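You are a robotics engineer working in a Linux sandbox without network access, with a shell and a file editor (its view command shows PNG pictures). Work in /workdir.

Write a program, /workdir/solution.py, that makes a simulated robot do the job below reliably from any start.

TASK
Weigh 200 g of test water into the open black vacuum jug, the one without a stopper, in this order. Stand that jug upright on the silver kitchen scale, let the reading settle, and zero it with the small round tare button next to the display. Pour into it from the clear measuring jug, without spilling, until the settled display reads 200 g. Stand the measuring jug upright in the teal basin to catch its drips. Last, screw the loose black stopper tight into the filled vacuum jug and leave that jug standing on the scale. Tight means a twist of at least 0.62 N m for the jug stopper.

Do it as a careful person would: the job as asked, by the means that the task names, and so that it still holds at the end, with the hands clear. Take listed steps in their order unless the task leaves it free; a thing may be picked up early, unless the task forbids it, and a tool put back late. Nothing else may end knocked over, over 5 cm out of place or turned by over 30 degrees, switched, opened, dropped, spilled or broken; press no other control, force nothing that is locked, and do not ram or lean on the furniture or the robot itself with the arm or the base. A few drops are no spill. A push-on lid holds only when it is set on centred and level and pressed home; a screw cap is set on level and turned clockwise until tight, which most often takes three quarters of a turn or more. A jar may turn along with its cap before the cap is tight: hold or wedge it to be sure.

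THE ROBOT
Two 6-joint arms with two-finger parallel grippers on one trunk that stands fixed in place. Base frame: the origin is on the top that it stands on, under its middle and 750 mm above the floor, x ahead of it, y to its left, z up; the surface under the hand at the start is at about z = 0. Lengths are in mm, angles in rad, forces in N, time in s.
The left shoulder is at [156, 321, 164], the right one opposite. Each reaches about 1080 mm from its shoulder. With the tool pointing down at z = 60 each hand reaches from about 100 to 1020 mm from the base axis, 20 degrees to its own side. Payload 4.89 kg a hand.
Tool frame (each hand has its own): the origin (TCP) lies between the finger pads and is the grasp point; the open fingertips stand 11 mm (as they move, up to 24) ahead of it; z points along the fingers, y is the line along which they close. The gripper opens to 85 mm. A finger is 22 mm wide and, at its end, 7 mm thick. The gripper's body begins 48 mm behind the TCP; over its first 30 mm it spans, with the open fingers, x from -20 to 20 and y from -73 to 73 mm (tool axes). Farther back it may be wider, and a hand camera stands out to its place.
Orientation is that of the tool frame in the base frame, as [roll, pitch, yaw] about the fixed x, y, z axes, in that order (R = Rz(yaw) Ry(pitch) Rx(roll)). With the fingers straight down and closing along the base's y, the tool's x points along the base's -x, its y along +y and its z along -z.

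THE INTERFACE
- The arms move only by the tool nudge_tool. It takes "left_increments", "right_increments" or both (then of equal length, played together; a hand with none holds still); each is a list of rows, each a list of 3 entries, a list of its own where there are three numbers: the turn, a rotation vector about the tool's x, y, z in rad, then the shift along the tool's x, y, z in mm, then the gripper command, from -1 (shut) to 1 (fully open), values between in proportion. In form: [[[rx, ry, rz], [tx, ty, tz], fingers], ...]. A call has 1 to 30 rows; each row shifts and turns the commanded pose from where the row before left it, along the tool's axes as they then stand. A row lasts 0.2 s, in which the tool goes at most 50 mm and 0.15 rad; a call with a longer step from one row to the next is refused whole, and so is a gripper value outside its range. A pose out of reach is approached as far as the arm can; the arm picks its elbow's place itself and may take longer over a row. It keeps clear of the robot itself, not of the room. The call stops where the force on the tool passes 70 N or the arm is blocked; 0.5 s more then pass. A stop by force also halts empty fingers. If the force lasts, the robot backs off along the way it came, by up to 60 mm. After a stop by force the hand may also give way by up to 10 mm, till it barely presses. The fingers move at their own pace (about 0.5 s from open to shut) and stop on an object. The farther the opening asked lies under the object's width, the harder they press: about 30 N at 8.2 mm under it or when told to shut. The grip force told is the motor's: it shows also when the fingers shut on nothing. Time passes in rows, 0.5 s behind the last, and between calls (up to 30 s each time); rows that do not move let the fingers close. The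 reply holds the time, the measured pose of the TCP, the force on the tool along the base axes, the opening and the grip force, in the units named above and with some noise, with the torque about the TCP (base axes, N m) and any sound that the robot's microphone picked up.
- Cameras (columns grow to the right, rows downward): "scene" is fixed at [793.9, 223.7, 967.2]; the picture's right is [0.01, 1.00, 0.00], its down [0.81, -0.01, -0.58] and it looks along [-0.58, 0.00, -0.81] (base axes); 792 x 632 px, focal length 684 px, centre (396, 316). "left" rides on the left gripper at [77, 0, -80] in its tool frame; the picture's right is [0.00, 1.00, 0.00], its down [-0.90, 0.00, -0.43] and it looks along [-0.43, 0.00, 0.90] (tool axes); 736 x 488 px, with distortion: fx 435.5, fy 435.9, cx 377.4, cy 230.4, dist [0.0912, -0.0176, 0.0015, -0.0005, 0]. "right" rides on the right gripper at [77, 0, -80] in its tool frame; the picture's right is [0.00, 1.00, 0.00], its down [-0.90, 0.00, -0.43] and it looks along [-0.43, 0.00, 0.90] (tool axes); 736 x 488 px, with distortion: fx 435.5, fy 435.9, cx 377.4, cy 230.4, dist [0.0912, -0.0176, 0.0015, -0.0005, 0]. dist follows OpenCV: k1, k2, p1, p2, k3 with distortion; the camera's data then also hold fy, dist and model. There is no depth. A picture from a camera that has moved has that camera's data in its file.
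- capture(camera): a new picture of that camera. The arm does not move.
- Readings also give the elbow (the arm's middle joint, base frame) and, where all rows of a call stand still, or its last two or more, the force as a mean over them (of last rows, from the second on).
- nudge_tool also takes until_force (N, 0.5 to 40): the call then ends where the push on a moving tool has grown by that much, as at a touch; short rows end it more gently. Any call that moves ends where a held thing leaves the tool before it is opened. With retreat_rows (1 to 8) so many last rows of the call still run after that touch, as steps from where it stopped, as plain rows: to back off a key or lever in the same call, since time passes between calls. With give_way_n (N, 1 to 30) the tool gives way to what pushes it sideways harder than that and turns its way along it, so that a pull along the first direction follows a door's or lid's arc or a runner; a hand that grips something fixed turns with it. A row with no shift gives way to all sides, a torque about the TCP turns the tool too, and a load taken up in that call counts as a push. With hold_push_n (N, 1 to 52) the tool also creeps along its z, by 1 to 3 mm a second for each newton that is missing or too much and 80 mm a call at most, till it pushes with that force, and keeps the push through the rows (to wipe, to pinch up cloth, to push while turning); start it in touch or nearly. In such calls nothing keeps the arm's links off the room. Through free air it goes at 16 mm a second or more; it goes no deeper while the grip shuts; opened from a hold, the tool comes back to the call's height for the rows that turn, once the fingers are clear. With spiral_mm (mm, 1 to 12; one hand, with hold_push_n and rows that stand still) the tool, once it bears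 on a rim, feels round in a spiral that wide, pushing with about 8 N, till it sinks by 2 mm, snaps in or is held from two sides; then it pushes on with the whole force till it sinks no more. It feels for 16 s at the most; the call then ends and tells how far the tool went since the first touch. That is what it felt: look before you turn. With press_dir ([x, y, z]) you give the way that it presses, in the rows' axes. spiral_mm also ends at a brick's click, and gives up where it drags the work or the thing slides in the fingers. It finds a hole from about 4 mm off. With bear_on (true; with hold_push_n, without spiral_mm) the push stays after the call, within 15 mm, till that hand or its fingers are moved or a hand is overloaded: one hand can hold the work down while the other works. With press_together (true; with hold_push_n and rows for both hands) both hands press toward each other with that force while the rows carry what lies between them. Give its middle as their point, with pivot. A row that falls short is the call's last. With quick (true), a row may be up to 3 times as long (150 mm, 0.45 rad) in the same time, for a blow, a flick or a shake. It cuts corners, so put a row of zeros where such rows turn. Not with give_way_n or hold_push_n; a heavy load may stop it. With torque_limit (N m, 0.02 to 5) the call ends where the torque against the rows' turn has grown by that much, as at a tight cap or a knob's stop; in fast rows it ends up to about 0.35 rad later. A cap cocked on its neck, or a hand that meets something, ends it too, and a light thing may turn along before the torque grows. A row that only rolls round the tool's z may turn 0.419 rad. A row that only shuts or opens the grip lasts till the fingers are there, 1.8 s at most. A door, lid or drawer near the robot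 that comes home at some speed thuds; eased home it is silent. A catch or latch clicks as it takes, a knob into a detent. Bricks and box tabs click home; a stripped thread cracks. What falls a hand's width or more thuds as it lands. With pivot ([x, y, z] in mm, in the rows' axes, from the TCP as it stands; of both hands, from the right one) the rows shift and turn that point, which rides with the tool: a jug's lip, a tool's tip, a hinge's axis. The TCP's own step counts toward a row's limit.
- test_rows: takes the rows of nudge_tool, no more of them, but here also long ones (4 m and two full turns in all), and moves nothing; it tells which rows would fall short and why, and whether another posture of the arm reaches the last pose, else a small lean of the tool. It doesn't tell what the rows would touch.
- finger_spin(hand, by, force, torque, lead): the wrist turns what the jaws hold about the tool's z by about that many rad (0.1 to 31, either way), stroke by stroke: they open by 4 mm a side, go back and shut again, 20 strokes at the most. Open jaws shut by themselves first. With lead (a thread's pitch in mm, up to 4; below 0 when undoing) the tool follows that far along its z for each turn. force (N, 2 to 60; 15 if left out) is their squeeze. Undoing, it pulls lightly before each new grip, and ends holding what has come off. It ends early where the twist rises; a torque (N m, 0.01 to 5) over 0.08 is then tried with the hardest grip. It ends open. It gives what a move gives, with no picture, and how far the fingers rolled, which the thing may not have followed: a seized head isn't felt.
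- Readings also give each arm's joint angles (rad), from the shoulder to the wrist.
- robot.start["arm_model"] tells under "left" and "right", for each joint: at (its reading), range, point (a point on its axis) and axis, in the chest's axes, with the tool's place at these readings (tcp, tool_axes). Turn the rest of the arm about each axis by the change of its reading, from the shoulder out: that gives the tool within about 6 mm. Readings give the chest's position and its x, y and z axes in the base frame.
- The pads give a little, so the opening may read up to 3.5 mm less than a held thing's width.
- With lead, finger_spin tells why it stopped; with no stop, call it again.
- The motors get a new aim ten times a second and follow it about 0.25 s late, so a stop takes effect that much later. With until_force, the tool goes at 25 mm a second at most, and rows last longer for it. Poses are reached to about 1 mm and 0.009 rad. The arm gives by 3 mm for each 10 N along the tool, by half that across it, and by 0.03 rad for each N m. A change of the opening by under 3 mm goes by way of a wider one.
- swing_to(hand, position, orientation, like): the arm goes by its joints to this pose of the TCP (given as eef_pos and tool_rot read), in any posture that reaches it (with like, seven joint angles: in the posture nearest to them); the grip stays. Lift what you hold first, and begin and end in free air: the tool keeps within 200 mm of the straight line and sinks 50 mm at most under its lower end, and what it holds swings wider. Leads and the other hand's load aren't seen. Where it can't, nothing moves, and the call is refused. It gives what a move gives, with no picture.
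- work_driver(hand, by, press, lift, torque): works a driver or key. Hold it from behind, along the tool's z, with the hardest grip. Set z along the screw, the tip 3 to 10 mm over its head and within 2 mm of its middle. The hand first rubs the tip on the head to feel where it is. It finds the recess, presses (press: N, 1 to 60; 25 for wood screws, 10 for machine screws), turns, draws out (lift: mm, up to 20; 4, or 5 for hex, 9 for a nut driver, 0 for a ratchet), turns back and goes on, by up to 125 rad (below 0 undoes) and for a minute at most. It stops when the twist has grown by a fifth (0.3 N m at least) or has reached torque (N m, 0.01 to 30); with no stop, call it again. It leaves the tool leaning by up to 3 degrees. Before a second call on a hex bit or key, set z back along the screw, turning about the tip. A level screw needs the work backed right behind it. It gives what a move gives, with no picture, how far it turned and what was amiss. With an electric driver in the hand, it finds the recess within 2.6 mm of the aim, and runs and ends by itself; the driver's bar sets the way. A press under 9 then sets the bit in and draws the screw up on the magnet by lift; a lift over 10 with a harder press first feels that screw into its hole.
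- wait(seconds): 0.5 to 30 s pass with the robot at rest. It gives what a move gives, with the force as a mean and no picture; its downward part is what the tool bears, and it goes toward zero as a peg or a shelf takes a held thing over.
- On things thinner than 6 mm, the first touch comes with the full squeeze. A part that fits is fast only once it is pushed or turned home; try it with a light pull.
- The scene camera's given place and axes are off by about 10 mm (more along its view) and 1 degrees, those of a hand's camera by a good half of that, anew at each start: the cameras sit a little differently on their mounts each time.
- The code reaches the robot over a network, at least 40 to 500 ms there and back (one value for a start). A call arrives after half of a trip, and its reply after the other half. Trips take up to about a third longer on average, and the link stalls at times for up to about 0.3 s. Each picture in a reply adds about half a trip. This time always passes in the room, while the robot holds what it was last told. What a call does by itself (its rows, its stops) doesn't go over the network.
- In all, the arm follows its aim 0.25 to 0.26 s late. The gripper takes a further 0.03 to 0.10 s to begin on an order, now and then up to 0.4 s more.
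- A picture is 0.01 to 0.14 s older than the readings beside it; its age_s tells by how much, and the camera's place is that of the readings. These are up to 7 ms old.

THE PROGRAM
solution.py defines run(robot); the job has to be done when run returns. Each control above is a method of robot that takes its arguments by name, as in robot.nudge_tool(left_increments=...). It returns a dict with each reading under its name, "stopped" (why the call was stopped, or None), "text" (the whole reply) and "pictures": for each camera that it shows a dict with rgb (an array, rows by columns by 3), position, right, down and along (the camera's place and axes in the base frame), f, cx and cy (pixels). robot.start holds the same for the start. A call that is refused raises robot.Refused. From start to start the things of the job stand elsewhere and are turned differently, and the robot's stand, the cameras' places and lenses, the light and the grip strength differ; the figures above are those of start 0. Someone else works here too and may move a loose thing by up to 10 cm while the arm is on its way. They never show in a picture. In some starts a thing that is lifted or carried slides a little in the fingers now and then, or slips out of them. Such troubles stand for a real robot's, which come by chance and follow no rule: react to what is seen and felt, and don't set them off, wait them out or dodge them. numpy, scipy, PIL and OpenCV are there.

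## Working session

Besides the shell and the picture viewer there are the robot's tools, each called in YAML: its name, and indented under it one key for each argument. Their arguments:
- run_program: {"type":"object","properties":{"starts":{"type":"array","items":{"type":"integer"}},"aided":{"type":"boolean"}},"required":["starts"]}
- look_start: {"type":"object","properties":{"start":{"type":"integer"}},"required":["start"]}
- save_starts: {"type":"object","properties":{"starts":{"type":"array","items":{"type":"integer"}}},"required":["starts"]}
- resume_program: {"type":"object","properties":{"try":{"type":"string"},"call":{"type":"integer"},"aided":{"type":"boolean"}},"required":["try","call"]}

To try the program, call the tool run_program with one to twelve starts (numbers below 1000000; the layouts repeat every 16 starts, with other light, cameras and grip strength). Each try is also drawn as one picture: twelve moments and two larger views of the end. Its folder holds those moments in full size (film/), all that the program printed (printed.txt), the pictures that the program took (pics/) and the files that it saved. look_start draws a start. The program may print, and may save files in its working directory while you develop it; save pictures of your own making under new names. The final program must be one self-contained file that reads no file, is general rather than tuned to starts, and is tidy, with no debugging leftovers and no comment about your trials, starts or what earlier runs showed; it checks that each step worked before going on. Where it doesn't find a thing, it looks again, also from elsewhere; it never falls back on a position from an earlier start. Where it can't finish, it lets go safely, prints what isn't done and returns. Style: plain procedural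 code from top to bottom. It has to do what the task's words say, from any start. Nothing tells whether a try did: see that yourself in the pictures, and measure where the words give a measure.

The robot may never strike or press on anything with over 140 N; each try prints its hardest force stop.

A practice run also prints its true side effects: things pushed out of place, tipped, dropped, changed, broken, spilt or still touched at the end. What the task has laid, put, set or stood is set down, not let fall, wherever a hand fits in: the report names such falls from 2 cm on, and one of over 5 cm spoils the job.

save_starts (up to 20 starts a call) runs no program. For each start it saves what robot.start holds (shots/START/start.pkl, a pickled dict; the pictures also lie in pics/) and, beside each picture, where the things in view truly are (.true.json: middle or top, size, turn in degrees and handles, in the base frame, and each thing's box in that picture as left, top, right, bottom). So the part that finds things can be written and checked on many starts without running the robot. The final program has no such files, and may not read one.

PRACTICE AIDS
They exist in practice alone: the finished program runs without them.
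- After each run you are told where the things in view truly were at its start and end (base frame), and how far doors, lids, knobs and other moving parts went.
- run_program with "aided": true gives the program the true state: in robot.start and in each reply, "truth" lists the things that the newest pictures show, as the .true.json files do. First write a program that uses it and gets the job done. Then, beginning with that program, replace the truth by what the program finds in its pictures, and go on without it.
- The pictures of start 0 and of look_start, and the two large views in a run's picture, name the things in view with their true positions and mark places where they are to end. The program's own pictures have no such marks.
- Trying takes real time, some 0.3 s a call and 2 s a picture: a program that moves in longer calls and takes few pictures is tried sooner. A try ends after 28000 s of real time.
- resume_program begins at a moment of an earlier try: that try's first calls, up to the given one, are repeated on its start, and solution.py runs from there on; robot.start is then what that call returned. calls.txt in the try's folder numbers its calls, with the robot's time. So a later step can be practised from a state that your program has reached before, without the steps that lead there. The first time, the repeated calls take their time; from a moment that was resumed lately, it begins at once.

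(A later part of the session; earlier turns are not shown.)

run_program:
  starts: [16,17,19,21,24,30,31,28]
  aided: true

```text
start 16: the program ran to its end; ended at 307 s after 166 calls; force stops 0; side effects: none; picture: runs/017_start16/film.png
truly, at the start (base frame, mm): vacuum jug middle [346.0, 396.0, 100.0], turned -179.0 degrees; kitchen scale pan top [258.0, 177.0, 18.0], turned -90.0 degrees; kitchen scale tare button middle [173.0, 125.0, 19.0], slid to -0.0 (shut 0.0, open 2.0); measuring jug middle [420.0, -88.0, 73.0], turned -90.0 degrees; basin top [460.0, 157.0, 4.0], turned -90.0 degrees; tester head middle [537.0, 580.0, 394.0], slid to 0.0 (shut 0.0, open 107.0); limit switch plunger middle [600.0, 525.0, 265.0], slid to -0.0 (shut 0.0, open 8.0)
truly, at the end (base frame, mm): vacuum jug middle [279.0, 180.0, 118.0], turned -179.0 degrees; kitchen scale tare button middle [173.0, 125.0, 19.0], slid to -0.0 (shut 0.0, open 2.0); measuring jug middle [420.0, -88.0, 73.0], turned -90.0 degrees; basin top [460.0, 157.0, 4.0], turned -90.0 degrees; tester head middle [537.0, 580.0, 394.0], slid to 0.0 (shut 0.0, open 107.0); limit switch plunger middle [600.0, 525.0, 265.0], slid to -0.0 (shut 0.0, open 8.0); red main switch middle [579.0, -402.0, 81.0], turned to 90.0 degrees (shut 0.0, open 90.0)
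truly, parts that move: kitchen scale tare button slides from 0 (shut) to 2 (open) mm: -0 at the start, -0 to 1.7 on the way, -0 at the end; tester head slides from 0 (shut) to 107 (open) mm: 0 at the start, 0 to 0 on the way, 0 at the end; limit switch plunger slides from 0 (shut) to 8 (open) mm: -0 at the start, -0 to -0 on the way, -0 at the end; red main switch turns from 0 (shut) to 90 (open) degrees: 90 at the start, 90 to 90 on the way, 90 at the end; pressure screw turns from 0 (shut) to 180 (open) degrees: -0 at the start, -0 to -0 on the way, -0 at the end; yellow test button slides from 0 (shut) to 4 (open) mm: -0 at the start, -0 to -0 on the way, -0 at the end

start 17: the program ran to its end; ended at 2131 s after 1712 calls; force stops 0; side effects: none; picture: runs/017_start17/film.png
truly, at the start (base frame, mm): vacuum jug middle [245.0, 401.0, 100.0], turned -83.0 degrees; kitchen scale pan top [194.0, 200.0, 18.0], turned -90.0 degrees; kitchen scale tare button middle [109.0, 148.0, 19.0], slid to -0.0 (shut 0.0, open 2.0); measuring jug middle [356.0, -65.0, 73.0], turned -90.0 degrees; basin top [396.0, 180.0, 4.0], turned -90.0 degrees; tester head middle [537.0, 730.0, 394.0], slid to 0.0 (shut 0.0, open 107.0); limit switch plunger middle [600.0, 675.0, 265.0], slid to -0.0 (shut 0.0, open 8.0)
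truly, at the end (base frame, mm): vacuum jug middle [217.0, 202.0, 118.0], turned 180.0 degrees; kitchen scale tare button middle [109.0, 148.0, 19.0], slid to -0.0 (shut 0.0, open 2.0); measuring jug middle [361.0, -64.0, 73.0], turned -87.0 degrees; basin top [396.0, 180.0, 4.0], turned -90.0 degrees; red main switch middle [579.0, -252.0, 81.0], turned to 90.0 degrees (shut 0.0, open 90.0); green start button middle [579.0, -308.0, 75.0], slid to -0.0 (shut 0.0, open 4.0); red stop button middle [579.0, -352.0, 75.0], slid to -0.0 (shut 0.0, open 4.0); belt speed dial middle [579.0, -408.0, 81.0], turned to 0.0 degrees (shut 0.0, open 90.0); rubber stamp middle [536.0, -140.0, 39.0], turned -90.0 degrees
truly, parts that move: kitchen scale tare button slides from 0 (shut) to 2 (open) mm: -0 at the start, -0 to 1.6 on the way, -0 at the end; tester head slides from 0 (shut) to 107 (open) mm: 0 at the start, 0 to 0 on the way, 0 at the end; limit switch plunger slides from 0 (shut) to 8 (open) mm: -0 at the start, -0 to -0 on the way, -0 at the end; red main switch turns from 0 (shut) to 90 (open) degrees: 90 at the start, 90 to 90 on the way, 90 at the end; green start button slides from 0 (shut) to 4 (open) mm: -0 at the start, -0 to -0 on the way, -0 at the end; red stop button slides from 0 (shut) to 4 (open) mm: -0 at the start, -0 to -0 on the way, -0 at the end; belt speed dial turns from 0 (shut) to 90 (open) degrees: 0 at the start, 0 to 0 on the way, 0 at the end; pressure screw turns from 0 (shut) to 180 (open) degrees: -0 at the start, -0 to -0 on the way, -0 at the end

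start 19: the program ran to its end; ended at 336 s after 159 calls; force stops 0; side effects: none; picture: runs/017_start19/film.png
truly, at the start (base frame, mm): vacuum jug middle [235.0, 332.0, 100.0], turned -75.0 degrees; kitchen scale pan top [192.0, 50.0, 18.0], turned -90.0 degrees; kitchen scale tare button middle [107.0, -2.0, 19.0], slid to -0.0 (shut 0.0, open 2.0); measuring jug middle [354.0, -215.0, 73.0], turned -90.0 degrees; basin top [401.0, 48.0, 4.0], turned 86.0 degrees; plastic basin middle [401.0, 48.0, 28.0], turned 86.0 degrees; tester head middle [537.0, 580.0, 394.0], slid to 0.0 (shut 0.0, open 107.0); batch card middle [534.0, -20.0, 0.0], turned -87.0 degrees
truly, at the end (base frame, mm): vacuum jug middle [216.0, 51.0, 118.0], turned 179.0 degrees; kitchen scale tare button middle [107.0, -2.0, 19.0], slid to -0.0 (shut 0.0, open 2.0); measuring jug middle [354.0, -215.0, 73.0], turned -90.0 degrees; basin top [401.0, 48.0, 4.0], turned 86.0 degrees; red main switch middle [579.0, -402.0, 81.0], turned to 90.0 degrees (shut 0.0, open 90.0)
truly, parts that move: kitchen scale tare button slides from 0 (shut) to 2 (open) mm: -0 at the start, -0 to -0 on the way, -0 at the end; tester head slides from 0 (shut) to 107 (open) mm: 0 at the start, 0 to 0 on the way, 0 at the end; red main switch turns from 0 (shut) to 90 (open) degrees: 90 at the start, 90 to 90 on the way, 90 at the end; pressure screw turns from 0 (shut) to 180 (open) degrees: 0 at the start, 0 to 0 on the way, 0 at the end

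start 21: the program ran to its end; ended at 1021 s after 461 calls; force stops 0; side effects: none; picture: runs/017_start21/film.png
truly, at the start (base frame, mm): vacuum jug middle [247.0, 326.0, 100.0], turned 39.0 degrees; kitchen scale pan top [258.0, 69.0, 18.0], turned -90.0 degrees; kitchen scale tare button middle [173.0, 17.0, 19.0], slid to -0.0 (shut 0.0, open 2.0); measuring jug middle [424.0, -180.0, 73.0], turned 111.0 degrees; basin top [460.0, 49.0, 4.0], turned -90.0 degrees; tester head middle [537.0, 530.0, 394.0], slid to 0.0 (shut 0.0, open 107.0); limit switch plunger middle [600.0, 475.0, 265.0], slid to -0.0 (shut 0.0, open 8.0); red main switch middle [579.0, -452.0, 81.0], turned to 90.0 degrees (shut 0.0, open 90.0); rubber stamp middle [600.0, -271.0, 39.0], turned -90.0 degrees; green start button middle [579.0, -508.0, 75.0], slid to -0.0 (shut 0.0, open 4.0); jug base middle [240.0, -231.0, 90.0], turned 78.0 degrees; pressure screw middle [240.0, -231.0, 81.0], turned to -0.0 degrees (shut 0.0, open 180.0); ink pad middle [600.0, -161.0, 8.0], turned -90.0 degrees
truly, at the end (base frame, mm): vacuum jug middle [283.0, 73.0, 118.0], turned 180.0 degrees; kitchen scale tare button middle [173.0, 17.0, 19.0], slid to -0.0 (shut 0.0, open 2.0); measuring jug middle [461.0, 43.0, 77.0], turned -90.0 degrees; basin top [460.0, 49.0, 4.0], turned -90.0 degrees; jug stopper middle [264.0, 73.0, 219.0], turned -20.0 degrees; kitchen scale middle [240.0, 69.0, 9.0], turned -90.0 degrees
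truly, parts that move: kitchen scale tare button slides from 0 (shut) to 2 (open) mm: -0 at the start, -0 to 1.7 on the way, -0 at the end; tester head slides from 0 (shut) to 107 (open) mm: 0 at the start, 0 to 0 on the way, 0 at the end; limit switch plunger slides from 0 (shut) to 8 (open) mm: -0 at the start, -0 to -0 on the way, -0 at the end; red main switch turns from 0 (shut) to 90 (open) degrees: 90 at the start, 90 to 90 on the way, 90 at the end; green start button slides from 0 (shut) to 4 (open) mm: -0 at the start, -0 to -0 on the way, -0 at the end; pressure screw turns from 0 (shut) to 180 (open) degrees: -0 at the start, -0 to -0 on the way, -0 at the end

start 24: the program ran to its end; ended at 691 s after 388 calls; force stops 0; side effects: none; picture: runs/017_start24/film.png
truly, at the start (base frame, mm): vacuum jug middle [284.0, 340.0, 100.0], turned 107.0 degrees; kitchen scale pan top [218.0, 50.0, 18.0], turned -90.0 degrees; kitchen scale tare button middle [133.0, -2.0, 19.0], slid to -0.0 (shut 0.0, open 2.0); measuring jug middle [380.0, -215.0, 73.0], turned -90.0 degrees; basin top [420.0, 30.0, 4.0], turned -90.0 degrees; tester head middle [537.0, 580.0, 394.0], slid to 0.0 (shut 0.0, open 107.0); limit switch plunger middle [600.0, 526.0, 265.0], slid to -0.0 (shut 0.0, open 8.0); red main switch middle [579.0, -402.0, 81.0], turned to 90.0 degrees (shut 0.0, open 90.0); green start button middle [579.0, -458.0, 75.0], slid to -0.0 (shut 0.0, open 4.0); rubber stamp middle [560.0, -290.0, 39.0], turned -90.0 degrees; spray bottle trigger middle [383.0, -625.0, 225.0], turned to -0.0 degrees (shut 0.0, open 20.0); red stop button middle [579.0, -502.0, 75.0], slid to -0.0 (shut 0.0, open 4.0); ink pad middle [560.0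, -180.0, 8.0], turned -90.0 degrees
truly, at the end (base frame, mm): vacuum jug middle [241.0, 57.0, 118.0], turned 178.0 degrees; kitchen scale tare button middle [133.0, -2.0, 19.0], slid to -0.0 (shut 0.0, open 2.0); measuring jug middle [420.0, 27.0, 77.0], turned -90.0 degrees; basin top [420.0, 30.0, 4.0], turned -90.0 degrees; jug stopper middle [222.0, 57.0, 219.0], turned -21.0 degrees; kitchen scale middle [200.0, 50.0, 9.0], turned -90.0 degrees; red main switch middle [579.0, -402.0, 81.0], turned to 90.0 degrees (shut 0.0, open 90.0)
truly, parts that move: kitchen scale tare button slides from 0 (shut) to 2 (open) mm: -0 at the start, -0 to 1.7 on the way, -0 at the end; tester head slides from 0 (shut) to 107 (open) mm: 0 at the start, 0 to 0 on the way, 0 at the end; limit switch plunger slides from 0 (shut) to 8 (open) mm: -0 at the start, -0 to -0 on the way, -0 at the end; red main switch turns from 0 (shut) to 90 (open) degrees: 90 at the start, 90 to 90 on the way, 90 at the end; green start button slides from 0 (shut) to 4 (open) mm: -0 at the start, -0 to -0 on the way, -0 at the end; spray bottle trigger turns from 0 (shut) to 20 (open) degrees: -0 at the start, -0 to -0 on the way, -0 at the end; red stop button slides from 0 (shut) to 4 (open) mm: -0 at the start, -0 to -0 on the way, -0 at the end; pressure screw turns from 0 (shut) to 180 (open) degrees: -0 at the start, -0 to -0 on the way, -0 at the end

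start 30: the program ran to its end; ended at 258 s after 135 calls; force stops 0; side effects: none; picture: runs/017_start30/film.png
truly, at the start (base frame, mm): vacuum jug middle [375.0, 176.0, 100.0], turned 152.0 degrees; kitchen scale pan top [230.0, -50.0, 18.0], turned -90.0 degrees; kitchen scale tare button middle [145.0, -102.0, 19.0], slid to -0.0 (shut 0.0, open 2.0); measuring jug middle [392.0, -315.0, 73.0], turned -90.0 degrees; basin top [432.0, -70.0, 4.0], turned -90.0 degrees; tester head middle [537.0, 480.0, 394.0], slid to 0.0 (shut 0.0, open 107.0); red main switch middle [579.0, -502.0, 81.0], turned to 90.0 degrees (shut 0.0, open 90.0); rubber stamp middle [572.0, -390.0, 39.0], turned -90.0 degrees; ink pad middle [572.0, -280.0, 8.0], turned -90.0 degrees
truly, at the end (base frame, mm): vacuum jug middle [253.0, -47.0, 118.0], turned -180.0 degrees; kitchen scale tare button middle [145.0, -102.0, 19.0], slid to -0.0 (shut 0.0, open 2.0); measuring jug middle [392.0, -315.0, 73.0], turned -90.0 degrees; basin top [432.0, -70.0, 4.0], turned -90.0 degrees
truly, parts that move: kitchen scale tare button slides from 0 (shut) to 2 (open) mm: -0 at the start, -0 to -0 on the way, -0 at the end; tester head slides from 0 (shut) to 107 (open) mm: 0 at the start, 0 to 0 on the way, 0 at the end; red main switch turns from 0 (shut) to 90 (open) degrees: 90 at the start, 90 to 90 on the way, 90 at the end; pressure screw turns from 0 (shut) to 180 (open) degrees: -0 at the start, -0 to -0 on the way, -0 at the end

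start 31: the program ran to its end; ended at 1490 s after 1324 calls; force stops 0; side effects: none; picture: runs/017_start31/film.png
truly, at the start (base frame, mm): vacuum jug middle [329.0, 533.0, 100.0], turned -74.0 degrees; kitchen scale pan top [163.0, 200.0, 18.0], turned -90.0 degrees; kitchen scale tare button middle [78.0, 148.0, 19.0], slid to -0.0 (shut 0.0, open 2.0); measuring jug middle [325.0, -65.0, 73.0], turned -90.0 degrees; basin top [383.0, 220.0, 4.0], turned 92.0 degrees; tester head middle [537.0, 730.0, 394.0], slid to 0.0 (shut 0.0, open 107.0)
truly, at the end (base frame, mm): vacuum jug middle [190.0, 199.0, 118.0], turned -178.0 degrees; kitchen scale tare button middle [78.0, 148.0, 19.0], slid to -0.0 (shut 0.0, open 2.0); measuring jug middle [334.0, -65.0, 73.0], turned -85.0 degrees; basin top [383.0, 220.0, 4.0], turned 92.0 degrees; red main switch middle [579.0, -252.0, 81.0], turned to 90.0 degrees (shut 0.0, open 90.0); green start button middle [579.0, -308.0, 75.0], slid to -0.0 (shut 0.0, open 4.0); red stop button middle [579.0, -352.0, 75.0], slid to -0.0 (shut 0.0, open 4.0); belt speed dial middle [579.0, -408.0, 81.0], turned to 0.0 degrees (shut 0.0, open 90.0)
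truly, parts that move: kitchen scale tare button slides from 0 (shut) to 2 (open) mm: -0 at the start, -0 to 1.6 on the way, -0 at the end; tester head slides from 0 (shut) to 107 (open) mm: 0 at the start, 0 to 0 on the way, 0 at the end; red main switch turns from 0 (shut) to 90 (open) degrees: 90 at the start, 90 to 90 on the way, 90 at the end; green start button slides from 0 (shut) to 4 (open) mm: -0 at the start, -0 to -0 on the way, -0 at the end; red stop button slides from 0 (shut) to 4 (open) mm: -0 at the start, -0 to -0 on the way, -0 at the end; belt speed dial turns from 0 (shut) to 90 (open) degrees: 0 at the start, 0 to 0 on the way, 0 at the end; pressure screw turns from 0 (shut) to 180 (open) degrees: -0 at the start, -0 to -0 on the way, -0 at the end; spray bottle trigger turns from 0 (shut) to 20 (open) degrees: -0 at the start, -0 to -0 on the way, -0 at the end

start 28: the program ran to its end; ended at 598 s after 233 calls; force stops 0; side effects: none; picture: runs/017_start28/film.png
truly, at the start (base frame, mm): vacuum jug middle [324.0, 527.0, 100.0], turned -28.0 degrees; kitchen scale pan top [184.0, 200.0, 18.0], turned -90.0 degrees; kitchen scale tare button middle [99.0, 148.0, 19.0], slid to -0.0 (shut 0.0, open 2.0); measuring jug middle [346.0, -65.0, 73.0], turned -90.0 degrees; basin top [386.0, 180.0, 4.0], turned -90.0 degrees; plastic basin middle [386.0, 180.0, 28.0], turned -90.0 degrees; ink pad middle [526.0, -30.0, 8.0], turned -90.0 degrees; batch card middle [526.0, 130.0, 0.0], turned -87.0 degrees; rubber stamp middle [526.0, -140.0, 39.0], turned -90.0 degrees
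truly, at the end (base frame, mm): vacuum jug middle [327.0, 516.0, 100.0], turned -25.0 degrees; kitchen scale pan top [184.0, 200.0, 18.0], turned -90.0 degrees; kitchen scale tare button middle [99.0, 148.0, 19.0], slid to -0.0 (shut 0.0, open 2.0); measuring jug middle [346.0, -65.0, 73.0], turned -90.0 degrees; basin top [386.0, 180.0, 4.0], turned -90.0 degrees; red main switch middle [579.0, -252.0, 81.0], turned to 90.0 degrees (shut 0.0, open 90.0); green start button middle [579.0, -308.0, 75.0], slid to -0.0 (shut 0.0, open 4.0); red stop button middle [579.0, -352.0, 75.0], slid to -0.0 (shut 0.0, open 4.0); belt speed dial middle [579.0, -408.0, 81.0], turned to 0.0 degrees (shut 0.0, open 90.0)
truly, parts that move: kitchen scale tare button slides from 0 (shut) to 2 (open) mm: -0 at the start, -0 to -0 on the way, -0 at the end; red main switch turns from 0 (shut) to 90 (open) degrees: 90 at the start, 90 to 90 on the way, 90 at the end; green start button slides from 0 (shut) to 4 (open) mm: -0 at the start, -0 to -0 on the way, -0 at the end; pressure screw turns from 0 (shut) to 180 (open) degrees: -0 at the start, -0 to -0 on the way, -0 at the end; spray bottle trigger turns from 0 (shut) to 20 (open) degrees: -0 at the start, -0 to -0 on the way, -0 at the end; red stop button slides from 0 (shut) to 4 (open) mm: -0 at the start, -0 to -0 on the way, -0 at the end; belt speed dial turns from 0 (shut) to 90 (open) degrees: 0 at the start, 0 to 0 on the way, 0 at the end; yellow test button slides from 0 (shut) to 4 (open) mm: -0 at the start, -0 to -0 on the way, -0 at the end
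```

```bash
cd /workdir; for s in 24; do echo == $s; grep -v "survey" runs/017_start$s/log.txt | cut -c1-200; done
```

```text
== 24
16 38s calib right 4 [0.65 3.96 3.2 ] [0.56 4.64 4.37]
30 70s calib left 4 [ 3.35  7.41 13.91] [-7.22  1.43  4.48]
37 96s place scale locate<find<stand_jug_on_scale 2 130.0 [133.3  -1.7   0.   -0.2] q 0.78 err [ 0.3  0.3  0.  -0.2] 
43 107s place jug locate<find<stand_jug_on_scale 2 130.0 [279.3 358.8   0.  -72.1] q 0.44 err [0.9 0.6 0.  0.9] 
48 126s place jug locate<confirm<stand_jug_on_scale 1 15.0 [279.3 358.4   0.  -74.2] q 0.37 err [ 0.9  0.2  0.  -1.2] 
56 138s shut left grip<stand_jug_on_scale 77.9 [2.  0.  4.1]
58 142s weight left 4.58
61 149s place scale locate<confirm<stand_jug_on_scale 1 15.0 [133.4  -2.9   0.    0.1] q 0.44 err [ 0.4 -0.9  0.   0.1] LOW
68 158s touch left set_down<stand_jug_on_scale [224.9  52.4 219.6] short by [ 1.41 -0.61 19.1 ] [-0.2  0.6 -3.2]
72 163s place jug locate<confirm<stand_jug_on_scale 1 15.0 [222.5  53.8  18.    0.2] q 0.42 err [ 0.5  1.1  0.  -0.8] 
77 176s place scale locate<face_display<zero_scale 1 130.0 [133.1  -1.    0.   -0.4] q 0.55 err [ 0.1  1.   0.  -0.4] 
78 176s grams 464 tilt 0.00 real 0.00 ocr [0.97 0.96 0.12]
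80 178s grams 464 tilt 0.00 real 0.00 ocr [0.97 0.96 0.12]
82 180s grams 464 tilt 0.00 real 0.00 ocr [0.97 0.96 0.12]
83 182s shut left zero_scale 0.0 [ 0.2 -0.1 -0.1]
83 182s    room zero_scale 60 9
87 194s place scale locate<confirm<zero_scale 1 15.0 [133.3  -1.4   0.   -0.3] q 0.61 err [ 0.3  0.6  0.  -0.3] 
96 206s     ['heard: click'] follow<feel<zero_scale
96 208s touch left zero_scale [133.2  -2.   44.2] short by [-0.33 -2.17  8.71] [ 0.  -0.2  1.4]
101 221s place scale locate<face_display<zero_scale 1 130.0 [132.9  -1.1   0.   -0.3] q 0.58 err [-0.1  0.9  0.  -0.3] 
102 221s grams 0 tilt 0.00 real 0.00 ocr [0.97 0.96 0.16]
104 224s grams 0 tilt 0.00 real 0.00 ocr [0.97 0.96 0.16]
106 226s grams 0 tilt 0.00 real 0.00 ocr [0.97 0.96 0.16]
114 242s place measure locate<find<find_measure 2 130.0 [ 379.5 -199.9    0.   -90. ] q 0.56 err [-0.5  0.1  0.  -0. ] 
117 250s place measure locate<confirm<turn_measure 1 15.0 [ 380.  -199.1    0.   -90. ] q 0.30 err [-0.   0.9  0.   0. ] 
125 262s shut right grip<turn_measure<pour 22.0 [-0.6 -0.5  1. ]
132 281s place scale locate<face_display<pour 1 130.0 [133.   -1.    0.   -0.4] q 0.58 err [ 0.   1.   0.  -0.4] 
133 281s grams 0 tilt 0.00 real 0.00 ocr [0.98 0.96 0.17]
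135 283s grams 0 tilt 0.00 real 0.00 ocr [0.98 0.96 0.17]
137 285s grams 0 tilt 0.00 real 0.00 ocr [0.98 0.96 0.17]
140 290s place measure locate<confirm<take_measure 1 15.0 [ 380.  -199.1    0.   -21.7] q 0.47 err [ 0.  -0.5  0.  -0.7] 
151 305s place measure locate<confirm<take_measure 1 15.0 [ 379.4 -198.9    0.   -21.3] q 0.45 err [-0.6 -0.3  0.  -0.3] 
154 310s shut right grip<take_measure<pour 21.2 [ 2.1 -3.2  2.7]
156 314s weight right 5.58
158 316s load measure take_measure<pour change 3.8 q 0.66 [1.3 0.3 1.7] 0.8 w 21.2 err [-1.2  0.6  0.2] tilt 0.8 true 0
162 328s load measure pour change 0.5 q 0.59 [-0.2 -0.1  0.4] 0.0 w 21.2 err [ 0.5  1.4 -0.9] tilt 20.2 true 22
164 331s place scale locate<confirm<pour 1 15.0 [133.   -1.1   0.   -0.4] q 0.57 err [ 0.   0.9  0.  -0.4] 
166 333s place jug locate<confirm<pour 1 15.0 [224.   51.9  18.    0.5] q 0.45 err [ 2.  -0.7  0.  -0.5] 
176 347s load measure re_aim<dose<pour change 0.8 q 0.60 [-0.4 -0.3  0.7] 0.1 w 21.2 err [ 0.3  1.2 -1.4] tilt 46.8 true 48
179 352s grams 0 tilt 49.50 real 49.41 ocr [0.98 0.97 0.17]
180 352s load measure re_aim<dose<pour change 0.9 q 0.59 [-0.3 -0.3  0.4] -0.1 w 21.2 err [ 0.2  1.7 -1.4] tilt 49.4 true 51
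183 358s grams 0 tilt 52.00 real 51.94 ocr [0.98 0.96 0.17]
184 358s load measure re_aim<dose<pour change 4.9 q 0.59 [ 0.5 -1.5  1.2] -1.4 w 21.2 err [-1.6 -0.2 -2.1] tilt 53.3 true 53
187 363s grams 0 tilt 48.00 real 48.12 ocr [0.98 0.97 0.17]
188 363s load measure re_aim<dose<pour change 0.3 q 0.61 [-0.1  0.   0. ] 0.1 w 21.2 err [-1.2 -0.1 -2.3] tilt 48.1 true 48
191 369s grams 0 tilt 50.50 real 50.24 ocr [0.97 0.96 0.17]
192 369s load measure re_aim<dose<pour change 0.2 q 0.60 [ 0.1  0.1 -0.1] 0.0 w 21.2 err [-1.4 -0.4 -2.5] tilt 50.2 true 50
195 374s grams 0 tilt 53.00 real 52.53 ocr [0.98 0.96 0.17]
196 374s load measure re_aim<dose<pour change 0.3 q 0.60 [ 0.1  0.1 -0.1] 0.1 w 21.2 err [-1.  -0.9 -2.1] tilt 52.5 true 52
199 379s grams 7 tilt 55.50 real 55.22 ocr [0.96 0.96 0.32]
200 379s load measure re_aim<dose<pour change 0.3 q 0.60 [0.  0.1 0. ] 0.1 w 21.2 err [-0.4 -1.  -2.6] tilt 55.2 true 55
203 385s grams 39 tilt 58.00 real 57.92 ocr [0.96 0.97 0.16]
205 387s grams 49 tilt 58.00 real 57.92 ocr [0.97 0.97 0.16]
206 387s load measure re_aim<dose<pour change 0.6 q 0.60 [ 0.   0.2 -0.1] 0.2 w 21.2 err [-1.4 -1.  -2.1] tilt 57.9 true 58
209 392s grams 86 tilt 60.50 real 60.27 ocr [0.96 0.96 0.12]
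211 394s grams 98 tilt 60.50 real 60.27 ocr [0.96 0.96 0.15]
213 396s grams 104 tilt 60.50 real 60.27 ocr [0.96 0.97 0.16]
214 396s load measure re_aim<dose<pour change 0.9 q 0.60 [-0.2  0.2  0.1] 0.4 w 21.2 err [-1.4 -1.4 -2.7] tilt 60.3 true 60
217 402s grams 139 tilt 63.00 real 62.84 ocr [0.96 0.97 0.15]
219 403s grams 148 tilt 63.00 real 62.84 ocr [0.96 0.97 0.14]
221 405s grams 154 tilt 63.00 real 62.84 ocr [0.95 0.97 0.15]
223 407s grams 160 tilt 63.00 real 62.84 ocr [0.96 0.97 0.12]
225 409s grams 164 tilt 63.00 real 62.84 ocr [0.96 0.97 0.12]
227 410s grams 168 tilt 63.00 real 62.84 ocr [0.96 0.97 0.12]
229 412s grams 169 tilt 63.00 real 62.84 ocr [0.96 0.97 0.12]
230 412s load measure re_aim<dose<pour change 1.0 q 0.59 [-0.2  0.2  0. ] 0.4 w 21.2 err [-0.8 -1.4 -2. ] tilt 62.8 true 62
233 417s grams 175 tilt 63.89 real 63.65 ocr [0.96 0.97 0.16]
235 419s grams 177 tilt 63.89 real 63.65 ocr [0.97 0.97 0.3 ]
236 419s load measure re_aim<dose<pour change 1.6 q 0.60 [-0.6  0.2  0.5] 0.7 w 21.2 err [-1.5 -1.  -2.6] tilt 63.6 true 63
239 424s grams 180 tilt 64.54 real 64.56 ocr [0.96 0.97 0.15]
241 426s grams 184 tilt 64.54 real 64.56 ocr [0.96 0.97 0.15]
243 427s grams 187 tilt 64.54 real 64.56 ocr [0.96 0.97 0.15]
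245 429s grams 188 tilt 64.54 real 64.56 ocr [0.96 0.97 0.14]
246 429s load measure re_aim<dose<pour change 1.3 q 0.59 [ 0.   0.3 -0. ] 0.4 w 21.2 err [-0.7 -1.  -2.1] tilt 64.6 true 64
249 433s grams 190 tilt 64.89 real 64.56 ocr [0.96 0.97 0.16]
251 435s grams 190 tilt 64.89 real 64.56 ocr [0.96 0.97 0.16]
252 435s load measure re_aim<dose<pour change 0.7 q 0.59 [-0.   0.1 -0.1] 0.2 w 21.2 err [-1.7 -1.7 -2. ] tilt 64.6 true 64
255 440s grams 194 tilt 65.17 real 65.02 ocr [0.96 0.97 0.16]
257 441s grams 196 tilt 65.17 real 65.02 ocr [0.96 0.97 0.12]
259 443s grams 198 tilt 65.17 real 65.02 ocr [0.96 0.97 0.14]
261 445s grams 199 tilt 65.17 real 65.02 ocr [0.96 0.97 0.15]
263 448s grams 200 tilt 62.17 real 62.04 ocr [0.97 0.97 0.16]
265 449s grams 200 tilt 62.17 real 62.04 ocr [0.97 0.97 0.16]
267 451s grams 200 tilt 62.17 real 62.04 ocr [0.97 0.97 0.16]
273 469s place basin locate<stand_measure_in_basin 1 130.0 [419.5  30.    0.    0. ] q 0.80 err [-0.5  0.   0.   0. ] 
274 469s load measure stand_measure_in_basin change 4.7 q 0.56 [-0.7  1.2 -1. ] 1.4 w 21.2 err [-0.1  0.9  0.4] tilt 1.2 true 0
282 484s touch right set_down<stand_measure_in_basin [419.3 -36.4 126.5] short by [-0.14  0.51 17.59] [ 0.3  0.2 -2.3]
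286 488s place measure locate<confirm<stand_measure_in_basin 1 15.0 [419.3  41.9   4.  -88.9] q 0.36 err [-0.7 -0.1  0.   1.1] 
295 510s place jug locate<find<insert_stopper 2 130.0 [221.7  53.2  18.    1.9] q 0.38 err [-0.3  0.5  0.   0.9] 
301 525s place stopper locate<find<take_stopper 2 130.0 [ 209.7 -110.3    0.     0. ] q 0.62 err [-0.3 -0.3  0.   0. ] 
305 531s place stopper locate<confirm<take_stopper 1 15.0 [ 209.4 -110.     0.     0. ] q 0.70 err [-0.6  0.   0.   0. ] 
316 546s shut right grip<take_stopper<insert_stopper 71.0 [-0.3  0.1  0.4]
319 548s load stopper take_stopper<insert_stopper change 4.7 q 0.79 [2.  0.2 2. ] -4.6 w 71.0 err [-1.1 -0.1 -0.3] tilt 4.6 true 0
323 557s place jug locate<confirm<insert_stopper 1 15.0 [221.2  52.8  18.    2.6] q 0.38 err [-0.8  0.1  0.   1.6] 
324 557s load stopper insert_stopper change 2.2 q 0.59 [-0.6  0.6 -0.4] 2.7 w 71.0 err [ 0.1 -1.2 -0.2] tilt 0.2 true 4
332 571s touch right insert_stopper [220.3  54.5 239.2] short by [-1.11 -0.49  7.39] [-0.6 -1.4  0.6]
349 610s shut right grip<hold_handle<screw_stopper_tight 16.4 [0.3 0.4 1.7]
351 612s place jug locate<confirm<screw_stopper_tight 1 15.0 [220.8  56.5  18.    3.4] q 0.29 err [0.8 3.2 0.  1.4] 
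356 620s shut left grip<screw_stopper_tight 70.2 [-4.4  0.8  4.3]
357 623s turn q7 2.14 [  0.52   0.15 -12.1 ] [2.  3.4 7.8] [0.05 0.05 0.08] R [2.  0.4 0.8] [-0.01 -0.01 -0.12] lim 0.80
358 626s turn q7 1.50 [  1.42  -0.45 -12.5 ] [ 4.5 -0.3  7.1] [0.04 0.15 0.08] R [ 0.5 -0.6 -0.1] [-0.08 -0.01 -0.12] lim 0.77
359 629s turn q7 0.86 [  1.72  -1.55 -12.9 ] [ 5.2 -3.5  8.8] [-0.05 -0.09  0.08] R [-1.4 -0.3  1.3] [-0.08  0.05 -0.14] lim 0.77
360 632s turn q7 0.22 [  1.12  -2.05 -13.3 ] [ 2.1 -6.   9.3] [ 0.01 -0.02  0.13] R [-2.   0.9  1.2] [-0.2   0.06 -0.22] lim 0.77
361 634s turn q7 -0.43 [  0.62  -1.75 -13.5 ] [-1.9 -8.6  8.7] [-0.08 -0.11  0.01] R [0.3 1.9 0.2] [-0.3   0.12 -0.2 ] lim 0.72
362 637s turn q7 -1.07 [ -0.58  -0.95 -13.8 ] [-4.5 -4.3  7.4] [-0.2  -0.15  0.08] R [ 2.2  0.8 -0.9] [-0.23  0.17 -0.15] lim 0.84
373 657s shut left grip<screw_stopper_tight 70.7 [-0.7  0.3  3.8]
374 660s turn q7 2.13 [  0.02  -0.35 -13.6 ] [-5.6  2.3  6.9] [0.09 0.05 0.09] R [ 3.4 -0.4 -0.4] [-0.15  0.02 -0.03] lim 0.85
375 663s turn q7 1.50 [ -0.58  -0.15 -14.  ] [-6.3  2.3  6.8] [0.03 0.16 0.06] R [ 4.2 -0.8 -0.8] [-0.15  0.04 -0.04] lim 0.76
376 665s turn q7 0.86 [ -0.68   0.35 -14.4 ] [-6.8  2.8  9.9] [0.19 0.13 0.07] R [ 4.   0.6 -0.8] [-0.16  0.04 -0.02] lim 0.79
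377 665s    STOP follow<screw_stroke<screw_stopper_tight stopped in row 7 (left hand): the torque grew by the amount asked; the commanded pose is now the measured one
377 668s    OFF screw_stroke<screw_stopper_tight 10 [221.   57.5 235.4] [221.   57.5 235.4] [ 0.81 -0.25  0.    2.08  1.83  1.57  0.46] ["left joints allow a turn about the tool's z of: [3.491, -2.443
377 668s turn q7 0.46 [  0.22   0.95 -14.6 ] [ 0.5 -0.5 -0.5] [-0.1   0.   -0.26] R [1.3 1.8 0.1] [-0.14 -0.01  0.15] lim 0.78
387 688s place jug locate<confirm<screw_stopper_tight 1 15.0 [222.6  57.4  18.   -2.9] q 0.32 err [ 0.6 -0.2  0.  -0.9] 
The job is done.
388 690s end
```

```bash
cd /workdir; for s in 16 17 19 21 30 31 28; do echo == $s; grep "^Try\|^Not\|^The\|Trace\|OFF\|STOP\|LOW" runs/017_start$s/log.txt | cut -c1-170 | head -14; done
```

```text
== 16
54 123s    STOP follow<go<move stopped in row 5 (left hand): the held thing left the tool; the commanded pose is now the measured one
54 125s    OFF go<move<stand_jug_on_scale 5 [328.3 394.2 230.8] [328.3 394.2 230.8] [-0.53 -0.84  0.    2.41  1.75  1.47 -0.5 ] ["left joints allow a turn about the tool'
Trying to stand the vacuum jug on the scale: the left arm was stopped on its way (stopped in row 5 (left hand): the held thing left the tool; the commanded pose is now th
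108 218s place scale locate<face_display<zero_scale 1 130.0 [172.6 125.6   0.   -0.6] q 0.38 err [-0.4  0.6  0.  -0.6] LOW
Trying to zero the scale: the scale is not in sight.
118 234s place scale locate<face_display<zero_scale 1 130.0 [172.9 125.7   0.   -0.7] q 0.35 err [-0.1  0.7  0.  -0.7] LOW
Trying to zero the scale: the scale is not in sight.
150 282s place scale locate<face_display<zero_scale 1 130.0 [172.5 125.3   0.   -0.5] q 0.40 err [-0.5  0.3  0.  -0.5] LOW
Trying to zero the scale: the scale is not in sight.
160 298s place scale locate<face_display<zero_scale 1 130.0 [172.1 125.2   0.   -0.4] q 0.44 err [-0.9  0.2  0.  -0.4] LOW
Trying to zero the scale: the scale is not in sight.
Not done: zero the scale; pour 200 g of water; stand the measuring jug in the basin; set the stopper into the vacuum jug; screw the stopper tight.
== 17
60 144s place scale locate<confirm<stand_jug_on_scale 1 15.0 [112.6 145.9   0.    0.3] q 0.43 err [ 3.6 -2.1  0.   0.3] LOW
Trying to pour 200 g of water: the display does not rise above 197 g.
Trying to pour 200 g of water: the display does not rise above 197 g.
Trying to pour 200 g of water: the display does not rise above 197 g.
Trying to pour 200 g of water: the display does not rise above 197 g.
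Not done: pour 200 g of water; stand the measuring jug in the basin; set the stopper into the vacuum jug; screw the stopper tight.
== 19
61 151s place scale locate<confirm<stand_jug_on_scale 1 15.0 [106.3  -2.5   0.    0.1] q 0.42 err [-0.7 -0.5  0.   0.1] LOW
85 194s place scale locate<confirm<zero_scale 1 15.0 [114.   -2.8   0.   -0.9] q 0.27 err [ 7.  -0.8  0.  -0.9] LOW
Trying to zero the scale: the scale is no longer where it was.
107 236s place scale locate<confirm<zero_scale 1 15.0 [106.6  -3.4   0.   -4.9] q 0.21 err [-0.4 -1.4  0.  -4.9] LOW
Trying to zero the scale: the scale is no longer where it was.
129 278s place scale locate<confirm<zero_scale 1 15.0 [107.4  -2.6   0.   -4. ] q 0.23 err [ 0.4 -0.6  0.  -4. ] LOW
Trying to zero the scale: the scale is no longer where it was.
151 320s place scale locate<confirm<zero_scale 1 15.0 [113.1  -2.5   0.   -0.8] q 0.26 err [ 6.1 -0.5  0.  -0.8] LOW
Trying to zero the scale: the scale is no longer where it was.
Not done: zero the scale; pour 200 g of water; stand the measuring jug in the basin; set the stopper into the vacuum jug; screw the stopper tight.
== 21
57 166s    STOP follow<go<stand_jug_on_scale stopped in row 14 (left hand): the held thing left the tool; the commanded pose is now the measured one
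57 170s    OFF go<stand_jug_on_scale 31 [263.  244.9 230.2] [263.  244.9 230.2] [ 0.39 -0.54  0.    2.25  1.64  1.77 -1.21] ["left joints allow a turn about the tool's z 
Trying to stand the vacuum jug on the scale: the left arm was stopped on its way (stopped in row 14 (left hand): the held thing left the tool; the commanded pose is now t
94 264s    STOP follow<go<stand_jug_on_scale stopped in row 15 (left hand): the held thing left the tool; the commanded pose is now the measured one
94 268s    OFF go<stand_jug_on_scale 26 [263.2 181.8 230.2] [263.2 181.8 230.2] [ 0.42 -0.5   0.    2.23  1.73  1.57 -0.57] ["left joints allow a turn about the tool's z 
Trying to stand the vacuum jug on the scale: the left arm was stopped on its way (stopped in row 15 (left hand): the held thing left the tool; the commanded pose is now t
450 992s    STOP follow<screw_stroke<screw_stopper_tight stopped in row 7 (left hand): the torque grew by the amount asked; the commanded pose is now the measured one
450 995s    OFF screw_stroke<screw_stopper_tight 10 [264.   73.6 235.8] [264.   73.6 235.8] [ 0.7  -0.24  0.    2.06  1.82  1.57  0.38] ["left joints allow a turn about t
The job is done.
== 30
59 133s place scale locate<confirm<stand_jug_on_scale 1 15.0 [ 143.7 -101.3    0.     0.1] q 0.45 err [-1.3  0.7  0.   0.1] LOW
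Trying to zero the scale: the left arm fell short.
Trying to zero the scale: the left arm fell short.
Trying to zero the scale: the left arm fell short.
Trying to zero the scale: the left arm fell short.
Not done: zero the scale; pour 200 g of water; stand the measuring jug in the basin; set the stopper into the vacuum jug; screw the stopper tight.
== 31
60 158s place scale locate<confirm<stand_jug_on_scale 1 15.0 [ 78.4 149.1   0.    0. ] q 0.44 err [0.4 1.1 0.  0. ] LOW
Trying to pour 200 g of water: the display does not rise above 194 g.
Trying to pour 200 g of water: the display does not rise above 194 g.
Trying to pour 200 g of water: the measuring jug has been moved.
Trying to pour 200 g of water: the display does not rise above 194 g.
Not done: pour 200 g of water; stand the measuring jug in the basin; set the stopper into the vacuum jug; screw the stopper tight.
== 28
66 167s place scale locate<confirm<stand_jug_on_scale 1 15.0 [100.  147.5   0.   -0.1] q 0.37 err [ 1.  -0.5  0.  -0.1] LOW
Trying to stand the vacuum jug on the scale: the scale is no longer where it was.
116 292s place scale locate<confirm<stand_jug_on_scale 1 15.0 [100.  147.8   0.   -0.2] q 0.38 err [ 1.  -0.2  0.  -0.2] LOW
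Trying to stand the vacuum jug on the scale: the scale is no longer where it was.
168 421s place scale locate<confirm<stand_jug_on_scale 1 15.0 [100.1 147.8   0.   -0.2] q 0.37 err [ 1.1 -0.2  0.  -0.2] LOW
Trying to stand the vacuum jug on the scale: the scale is no longer where it was.
216 546s place scale locate<confirm<stand_jug_on_scale 1 15.0 [100.7 146.8   0.    0.2] q 0.38 err [ 1.7 -1.2  0.   0.2] LOW
Trying to stand the vacuum jug on the scale: the scale is no longer where it was.
Not done: stand the vacuum jug on the scale; zero the scale; pour 200 g of water; stand the measuring jug in the basin; set the stopper into the vacuum jug; screw the sto
```

```bash
cd /workdir; for s in 17 31; do echo == $s; grep "grams\|load\|^Try" runs/017_start$s/log.txt | sed -n '10,300p' | awk '/^Try/{exit} {print}' | awk '/grams/{printf "%s g%s t%s r%s | ", $2,$4,$6,$8} /load/{printf "L%s/%s/%s\n", $7,$(NF-2),$NF}' | tr '\n' ' ' | cut -c1-4500; echo; done
```

```text
== 17
L2.2/0.3/0 L2.6/18.8/20 L0.2/47.0/48 295s g0 t49.50 r49.40 | L0.1/49.4/50 301s g0 t52.00 r51.98 | L3.9/53.1/53 306s g0 t48.00 r48.13 | L3.3/47.4/48 310s g0 t47.00 r47.35 | L0.3/47.4/48 315s g0 t49.50 r49.47 | L1.0/49.5/50 321s g0 t52.00 r51.93 | L1.5/51.9/53 326s g4 t54.50 r54.45 | L1.0/54.5/55 331s g35 t57.00 r56.86 | 333s g45 t57.00 r56.86 | L0.6/56.9/57 338s g86 t59.50 r59.33 | 340s g98 t59.50 r59.33 | 342s g104 t59.50 r59.33 | L1.0/59.3/60 348s g138 t62.00 r61.73 | 349s g148 t62.00 r61.73 | 351s g154 t62.00 r61.73 | 353s g159 t62.00 r61.73 | 354s g162 t62.00 r61.73 | L1.0/61.7/62 359s g173 t63.09 r63.05 | 361s g179 t63.09 r63.05 | 363s g183 t63.09 r63.05 | 364s g186 t63.09 r63.05 | 366s g188 t63.09 r63.05 | 368s g190 t63.09 r63.05 | 370s g191 t63.09 r63.05 | 371s g192 t63.09 r63.05 | L1.7/63.0/64 376s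 g189 t63.31 r63.05 | L1.0/63.0/64 380s g190 t63.63 r63.68 | L0.6/63.7/64 385s g193 t63.91 r63.68 | 386s g194 t63.91 r63.68 | 388s g195 t63.91 r63.68 | 390s g196 t63.91 r63.68 | 392s g197 t63.91 r63.68 | 393s g197 t63.91 r63.68 | L3.3/64.4/64 398s g197 t59.91 r59.76 | L3.0/59.0/59 404s g197 t55.91 r55.75 | L0.9/55.8/56 408s g197 t56.00 r55.75 | L1.3/55.8/56 412s g197 t56.09 r55.75 | L0.8/55.8/56 416s g197 t56.17 r56.04 | L1.0/56.0/56 421s g197 t56.26 r56.04 | L1.0/56.0/56 426s g197 t56.34 r56.33 | L1.0/56.3/57 430s g197 t56.43 r56.33 | L1.0/56.3/57 434s g197 t56.51 r56.33 | L1.1/56.3/57 439s g197 t56.60 r56.33 | L1.6/56.3/57 443s g197 t56.69 r56.61 | L1.0/56.6/57 447s g197 t56.77 r56.61 | L1.0/56.6/57 452s g197 t56.86 r56.96 | L0.9/57.0/57 456s g197 t56.94 r56.96 | L1.1/57.0/57 460s g197 t57.03 r56.96 | L1.0/57.0/57 465s g197 t57.11 r56.96 | L1.0/57.0/57 469s g197 t57.20 r57.13 | L0.9/57.1/58 474s g197 t57.29 r57.13 | L0.6/57.1/58 478s g197 t57.37 r57.13 | L0.9/57.1/58 482s g197 t57.46 r57.47 | L1.0/57.5/58 487s g197 t57.54 r57.47 | L1.4/57.5/58 490s g197 t57.63 r57.47 | L1.0/57.5/58 495s g197 t57.71 r57.76 | L0.8/57.8/58 499s g197 t57.80 r57.76 | L1.8/57.8/58 503s g197 t57.89 r57.76 | L1.2/57.8/58 508s g197 t57.97 r57.93 | L1.2/57.9/58 512s g197 t58.06 r57.93 | L1.0/57.9/58 516s g197 t58.14 r57.93 | L1.1/57.9/58 520s g197 t58.23 r58.22 | L0.4/58.2/59 524s g197 t58.31 r58.22 | L0.4/58.2/59 528s g197 t58.40 r58.22 | L0.4/58.2/59 533s g197 t58.49 r58.56 | L0.3/58.6/59 537s g197 t58.57 r58.56 | L0.6/58.6/59 541s g197 t58.66 r58.73 | L0.3/58.7/59 545s g197 t58.74 r58.73 | L0.7/58.7/59 550s g197 t58.83 r58.73 | L0.6/58.7/59 554s g197 t58.91 r58.73 | L0.5/58.7/59 558s g197 t59.00 r59.02 | L1.5/59.0/59 563s g197 t59.09 r59.02 | L1.3/59.0/59 567s g197 t59.17 r59.30 | L1.2/59.3/60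 571s g197 t59.26 r59.30 | L0.7/59.3/60 576s g197 t59.34 r59.30 | L0.8/59.3/60 580s g197 t59.43 r59.30 | L0.8/59.3/60 584s g197 t59.51 r59.93 | L1.6/59.9/60 589s g197 t59.60 r59.93 | L0.5/59.9/60 593s g197 t59.69 r59.93 | L1.5/59.9/60 598s g197 t59.77 r59.93 | L0.5/59.9/60 602s g197 t59.86 r59.93 | L0.8/59.9/60 606s g197 t59.94 r59.93 | L0.4/59.9/60 610s g197 t60.03 r59.93 | L0.6/59.9/60 615s g197 t60.11 r60.57 | L2.0/60.6/61 619s g197 t60.20 r60.57 | L1.1/60.6/61 623s g197 t60.29 r60.57 | L1.0/60.6/61 627s g197 t60.37 r60.57 | L0.6/60.6/61 631s g197 t60.46 r60.57 | L0.7/60.6/61 635s g197 t60.54 r60.57 | L1.1/60.6/61 640s g197 t60.63 r60.57 | L0.9/60.6/61 644s g197 t60.71 r61.14 | L0.5/61.1/61 648s g197 t60.80 r61.14 | L1.5/61.1/61 652s g197 t60.89 r61.14 | L1.2/61.1/61 656s g197 t60.97 r61.14 | L1.0/61.1/61 660s g197 t61.06 r61.14 | L1.0/61.1/61 664s g197 t61.14 r61.14 | L1.1/61.1/61 668s g197 t61.23 r61.65 | L1.1/61.7/62 672s g197 t61.31 r61.65 | L1.6/61.7/62 676s g197 t61.40 r61.65 | 

== 31
L3.2/0.4/0 L2.2/20.0/21 L1.4/47.0/48 299s g0 t49.50 r49.61 | L2.9/50.0/50 304s g0 t47.00 r46.97 | L2.3/47.0/47 308s g0 t49.50 r49.55 | L0.1/49.6/50 313s g0 t52.00 r52.13 | L1.8/52.1/53 318s g3 t54.50 r54.65 | L2.7/54.6/55 322s g7 t50.50 r50.97 | L2.8/50.8/51 326s g6 t47.00 r47.17 | L2.4/47.2/48 330s g3 t49.50 r49.63 | L3.2/50.0/50 334s g7 t47.00 r47.23 | L1.8/47.2/48 339s g3 t49.50 r49.24 | L0.1/49.2/50 344s g3 t52.00 r51.87 | L3.2/52.3/52 349s g3 t48.00 r48.45 | L0.3/48.5/48 354s g3 t50.50 r50.57 | L1.1/50.6/50 359s g3 t53.00 r52.81 | L0.3/52.8/53 364s g10 t55.50 r55.44 | L0.5/55.4/55 369s g39 t58.00 r58.02 | 370s g48 t58.00 r58.02 | L2.7/57.4/58 374s g54 t54.00 r54.02 | L3.1/54.8/54 378s g54 t50.00 r50.19 | L0.3/50.2/50 383s g54 t52.50 r52.30 | L0.6/52.3/52 388s g54 t55.00 r55.00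 | L0.6/55.0/55 392s g55 t57.50 r57.52 | L3.5/56.7/57 396s g57 t53.50 r53.61 | L0.7/53.6/54 401s g57 t56.00 r55.91 | L0.2/55.9/56 405s g69 t58.50 r58.43 | L0.2/58.4/59 410s g106 t61.00 r60.89 | 412s g117 t61.00 r60.89 | 413s g123 t61.00 r60.89 | L1.8/60.9/61 417s g156 t63.20 r63.18 | 419s g166 t63.20 r63.30 | 420s g172 t63.20 r63.30 | 422s g176 t63.20 r63.30 | 423s g179 t63.20 r63.30 | 424s g182 t63.20 r63.30 | 426s g183 t63.20 r63.30 | L1.5/63.3/64 429s g187 t63.69 r63.81 | 430s g190 t63.69 r63.81 | 432s g191 t63.69 r63.81 | 433s g192 t63.69 r63.81 | 435s g193 t63.69 r63.81 | 436s g194 t63.69 r63.81 | 437s g194 t63.69 r63.81 | L2.6/63.6/64 442s g194 t59.69 r59.91 | L2.7/59.5/60 446s g194 t55.69 r55.96 | L1.7/56.0/57 449s g194 t55.86 r55.96 | L1.6/56.0/57 453s g194 t56.03 r55.96 | L0.1/56.0/57 456s g194 t56.20 r56.30 | L0.3/56.3/57 459s g194 t56.37 r56.30 | L0.2/56.3/57 463s g194 t56.54 r56.87 | L0.3/56.9/58 466s g194 t56.71 r56.87 | L0.1/56.9/58 469s g194 t56.89 r56.87 | L0.2/56.9/58 473s g194 t57.06 r56.87 | L0.2/56.9/58 477s g194 t57.23 r57.50 | L0.5/57.5/58 480s g194 t57.40 r57.50 | L0.6/57.5/58 483s g194 t57.57 r57.50 | L0.4/57.5/58 487s g194 t57.74 r57.85 | L0.1/57.8/59 491s g194 t57.91 r57.85 | L0.2/57.8/59 494s g194 t58.09 r57.85 | L0.3/57.8/59 497s g194 t58.26 r58.36 | L0.5/58.4/59 501s g194 t58.43 r58.36 | L1.0/58.4/59 504s g194 t58.60 r58.36 | L0.5/58.4/59 508s g194 t58.77 r58.76 | L0.4/58.8/60 511s g194 t58.94 r58.76 | L1.4/58.8/60 515s g194 t59.11 r59.39 | L0.2/59.4/60 518s g194 t59.29 r59.39 | L0.6/59.4/60 522s g194 t59.46 r59.39 | L0.2/59.4/60 526s g194 t59.63 r59.39 | L0.2/59.4/60 529s g194 t59.80 r59.85 | L0.5/59.9/61 532s g194 t59.97 r59.85 | L3.3/61.0/61 536s g194 t55.97 r56.27 | L1.2/56.3/56 540s g194 t56.14 r56.27 | L1.2/56.3/56 543s g194 t56.31 r56.27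 | L3.4/55.1/56 547s g194 t52.31 r52.67 | L3.6/53.4/53 551s g194 t48.31 r48.42 | L1.0/48.4/48 554s g194 t48.49 r48.42 | L0.9/48.4/48 558s g194 t48.66 r48.42 | L1.1/48.4/48 561s g194 t48.83 r48.99 | L0.4/49.0/49 565s g194 t49.00 r48.99 | L1.0/49.0/49 568s g194 t49.17 r48.99 | L0.2/49.0/49 572s g194 t49.34 r49.51 | L0.9/49.5/49 575s g194 t49.51 r49.51 | L0.9/49.5/49 578s g194 t49.69 r49.51 | L0.9/49.5/49 582s g194 t49.86 r49.85 | L1.0/49.9/50 585s g194 t50.03 r49.85 | L0.9/49.9/50 588s g194 t50.20 r49.85 | L0.7/49.9/50 591s g194 t50.37 r50.31 | L0.6/50.3/50 594s g194 t50.54 r50.60 | L0.9/50.6/51 598s g194 t50.71 r50.60 | L0.7/50.6/50 601s g194 t50.89 r51.00 | L0.6/51.0/51 604s g194 t51.06 r51.00 | L0.6/51.0/51 607s g194 t51.23 r51.00 | L0.9/51.0/51 611s g194 t51.40 r51.40 | L0.7/51.4/51 614s g194 t51.57 r51.40 | L0.4/51.4/51 618s g194 t51.74 r51.80 | L0.9/51.8/52 621s g194 t51.91 r51.80 | 
```

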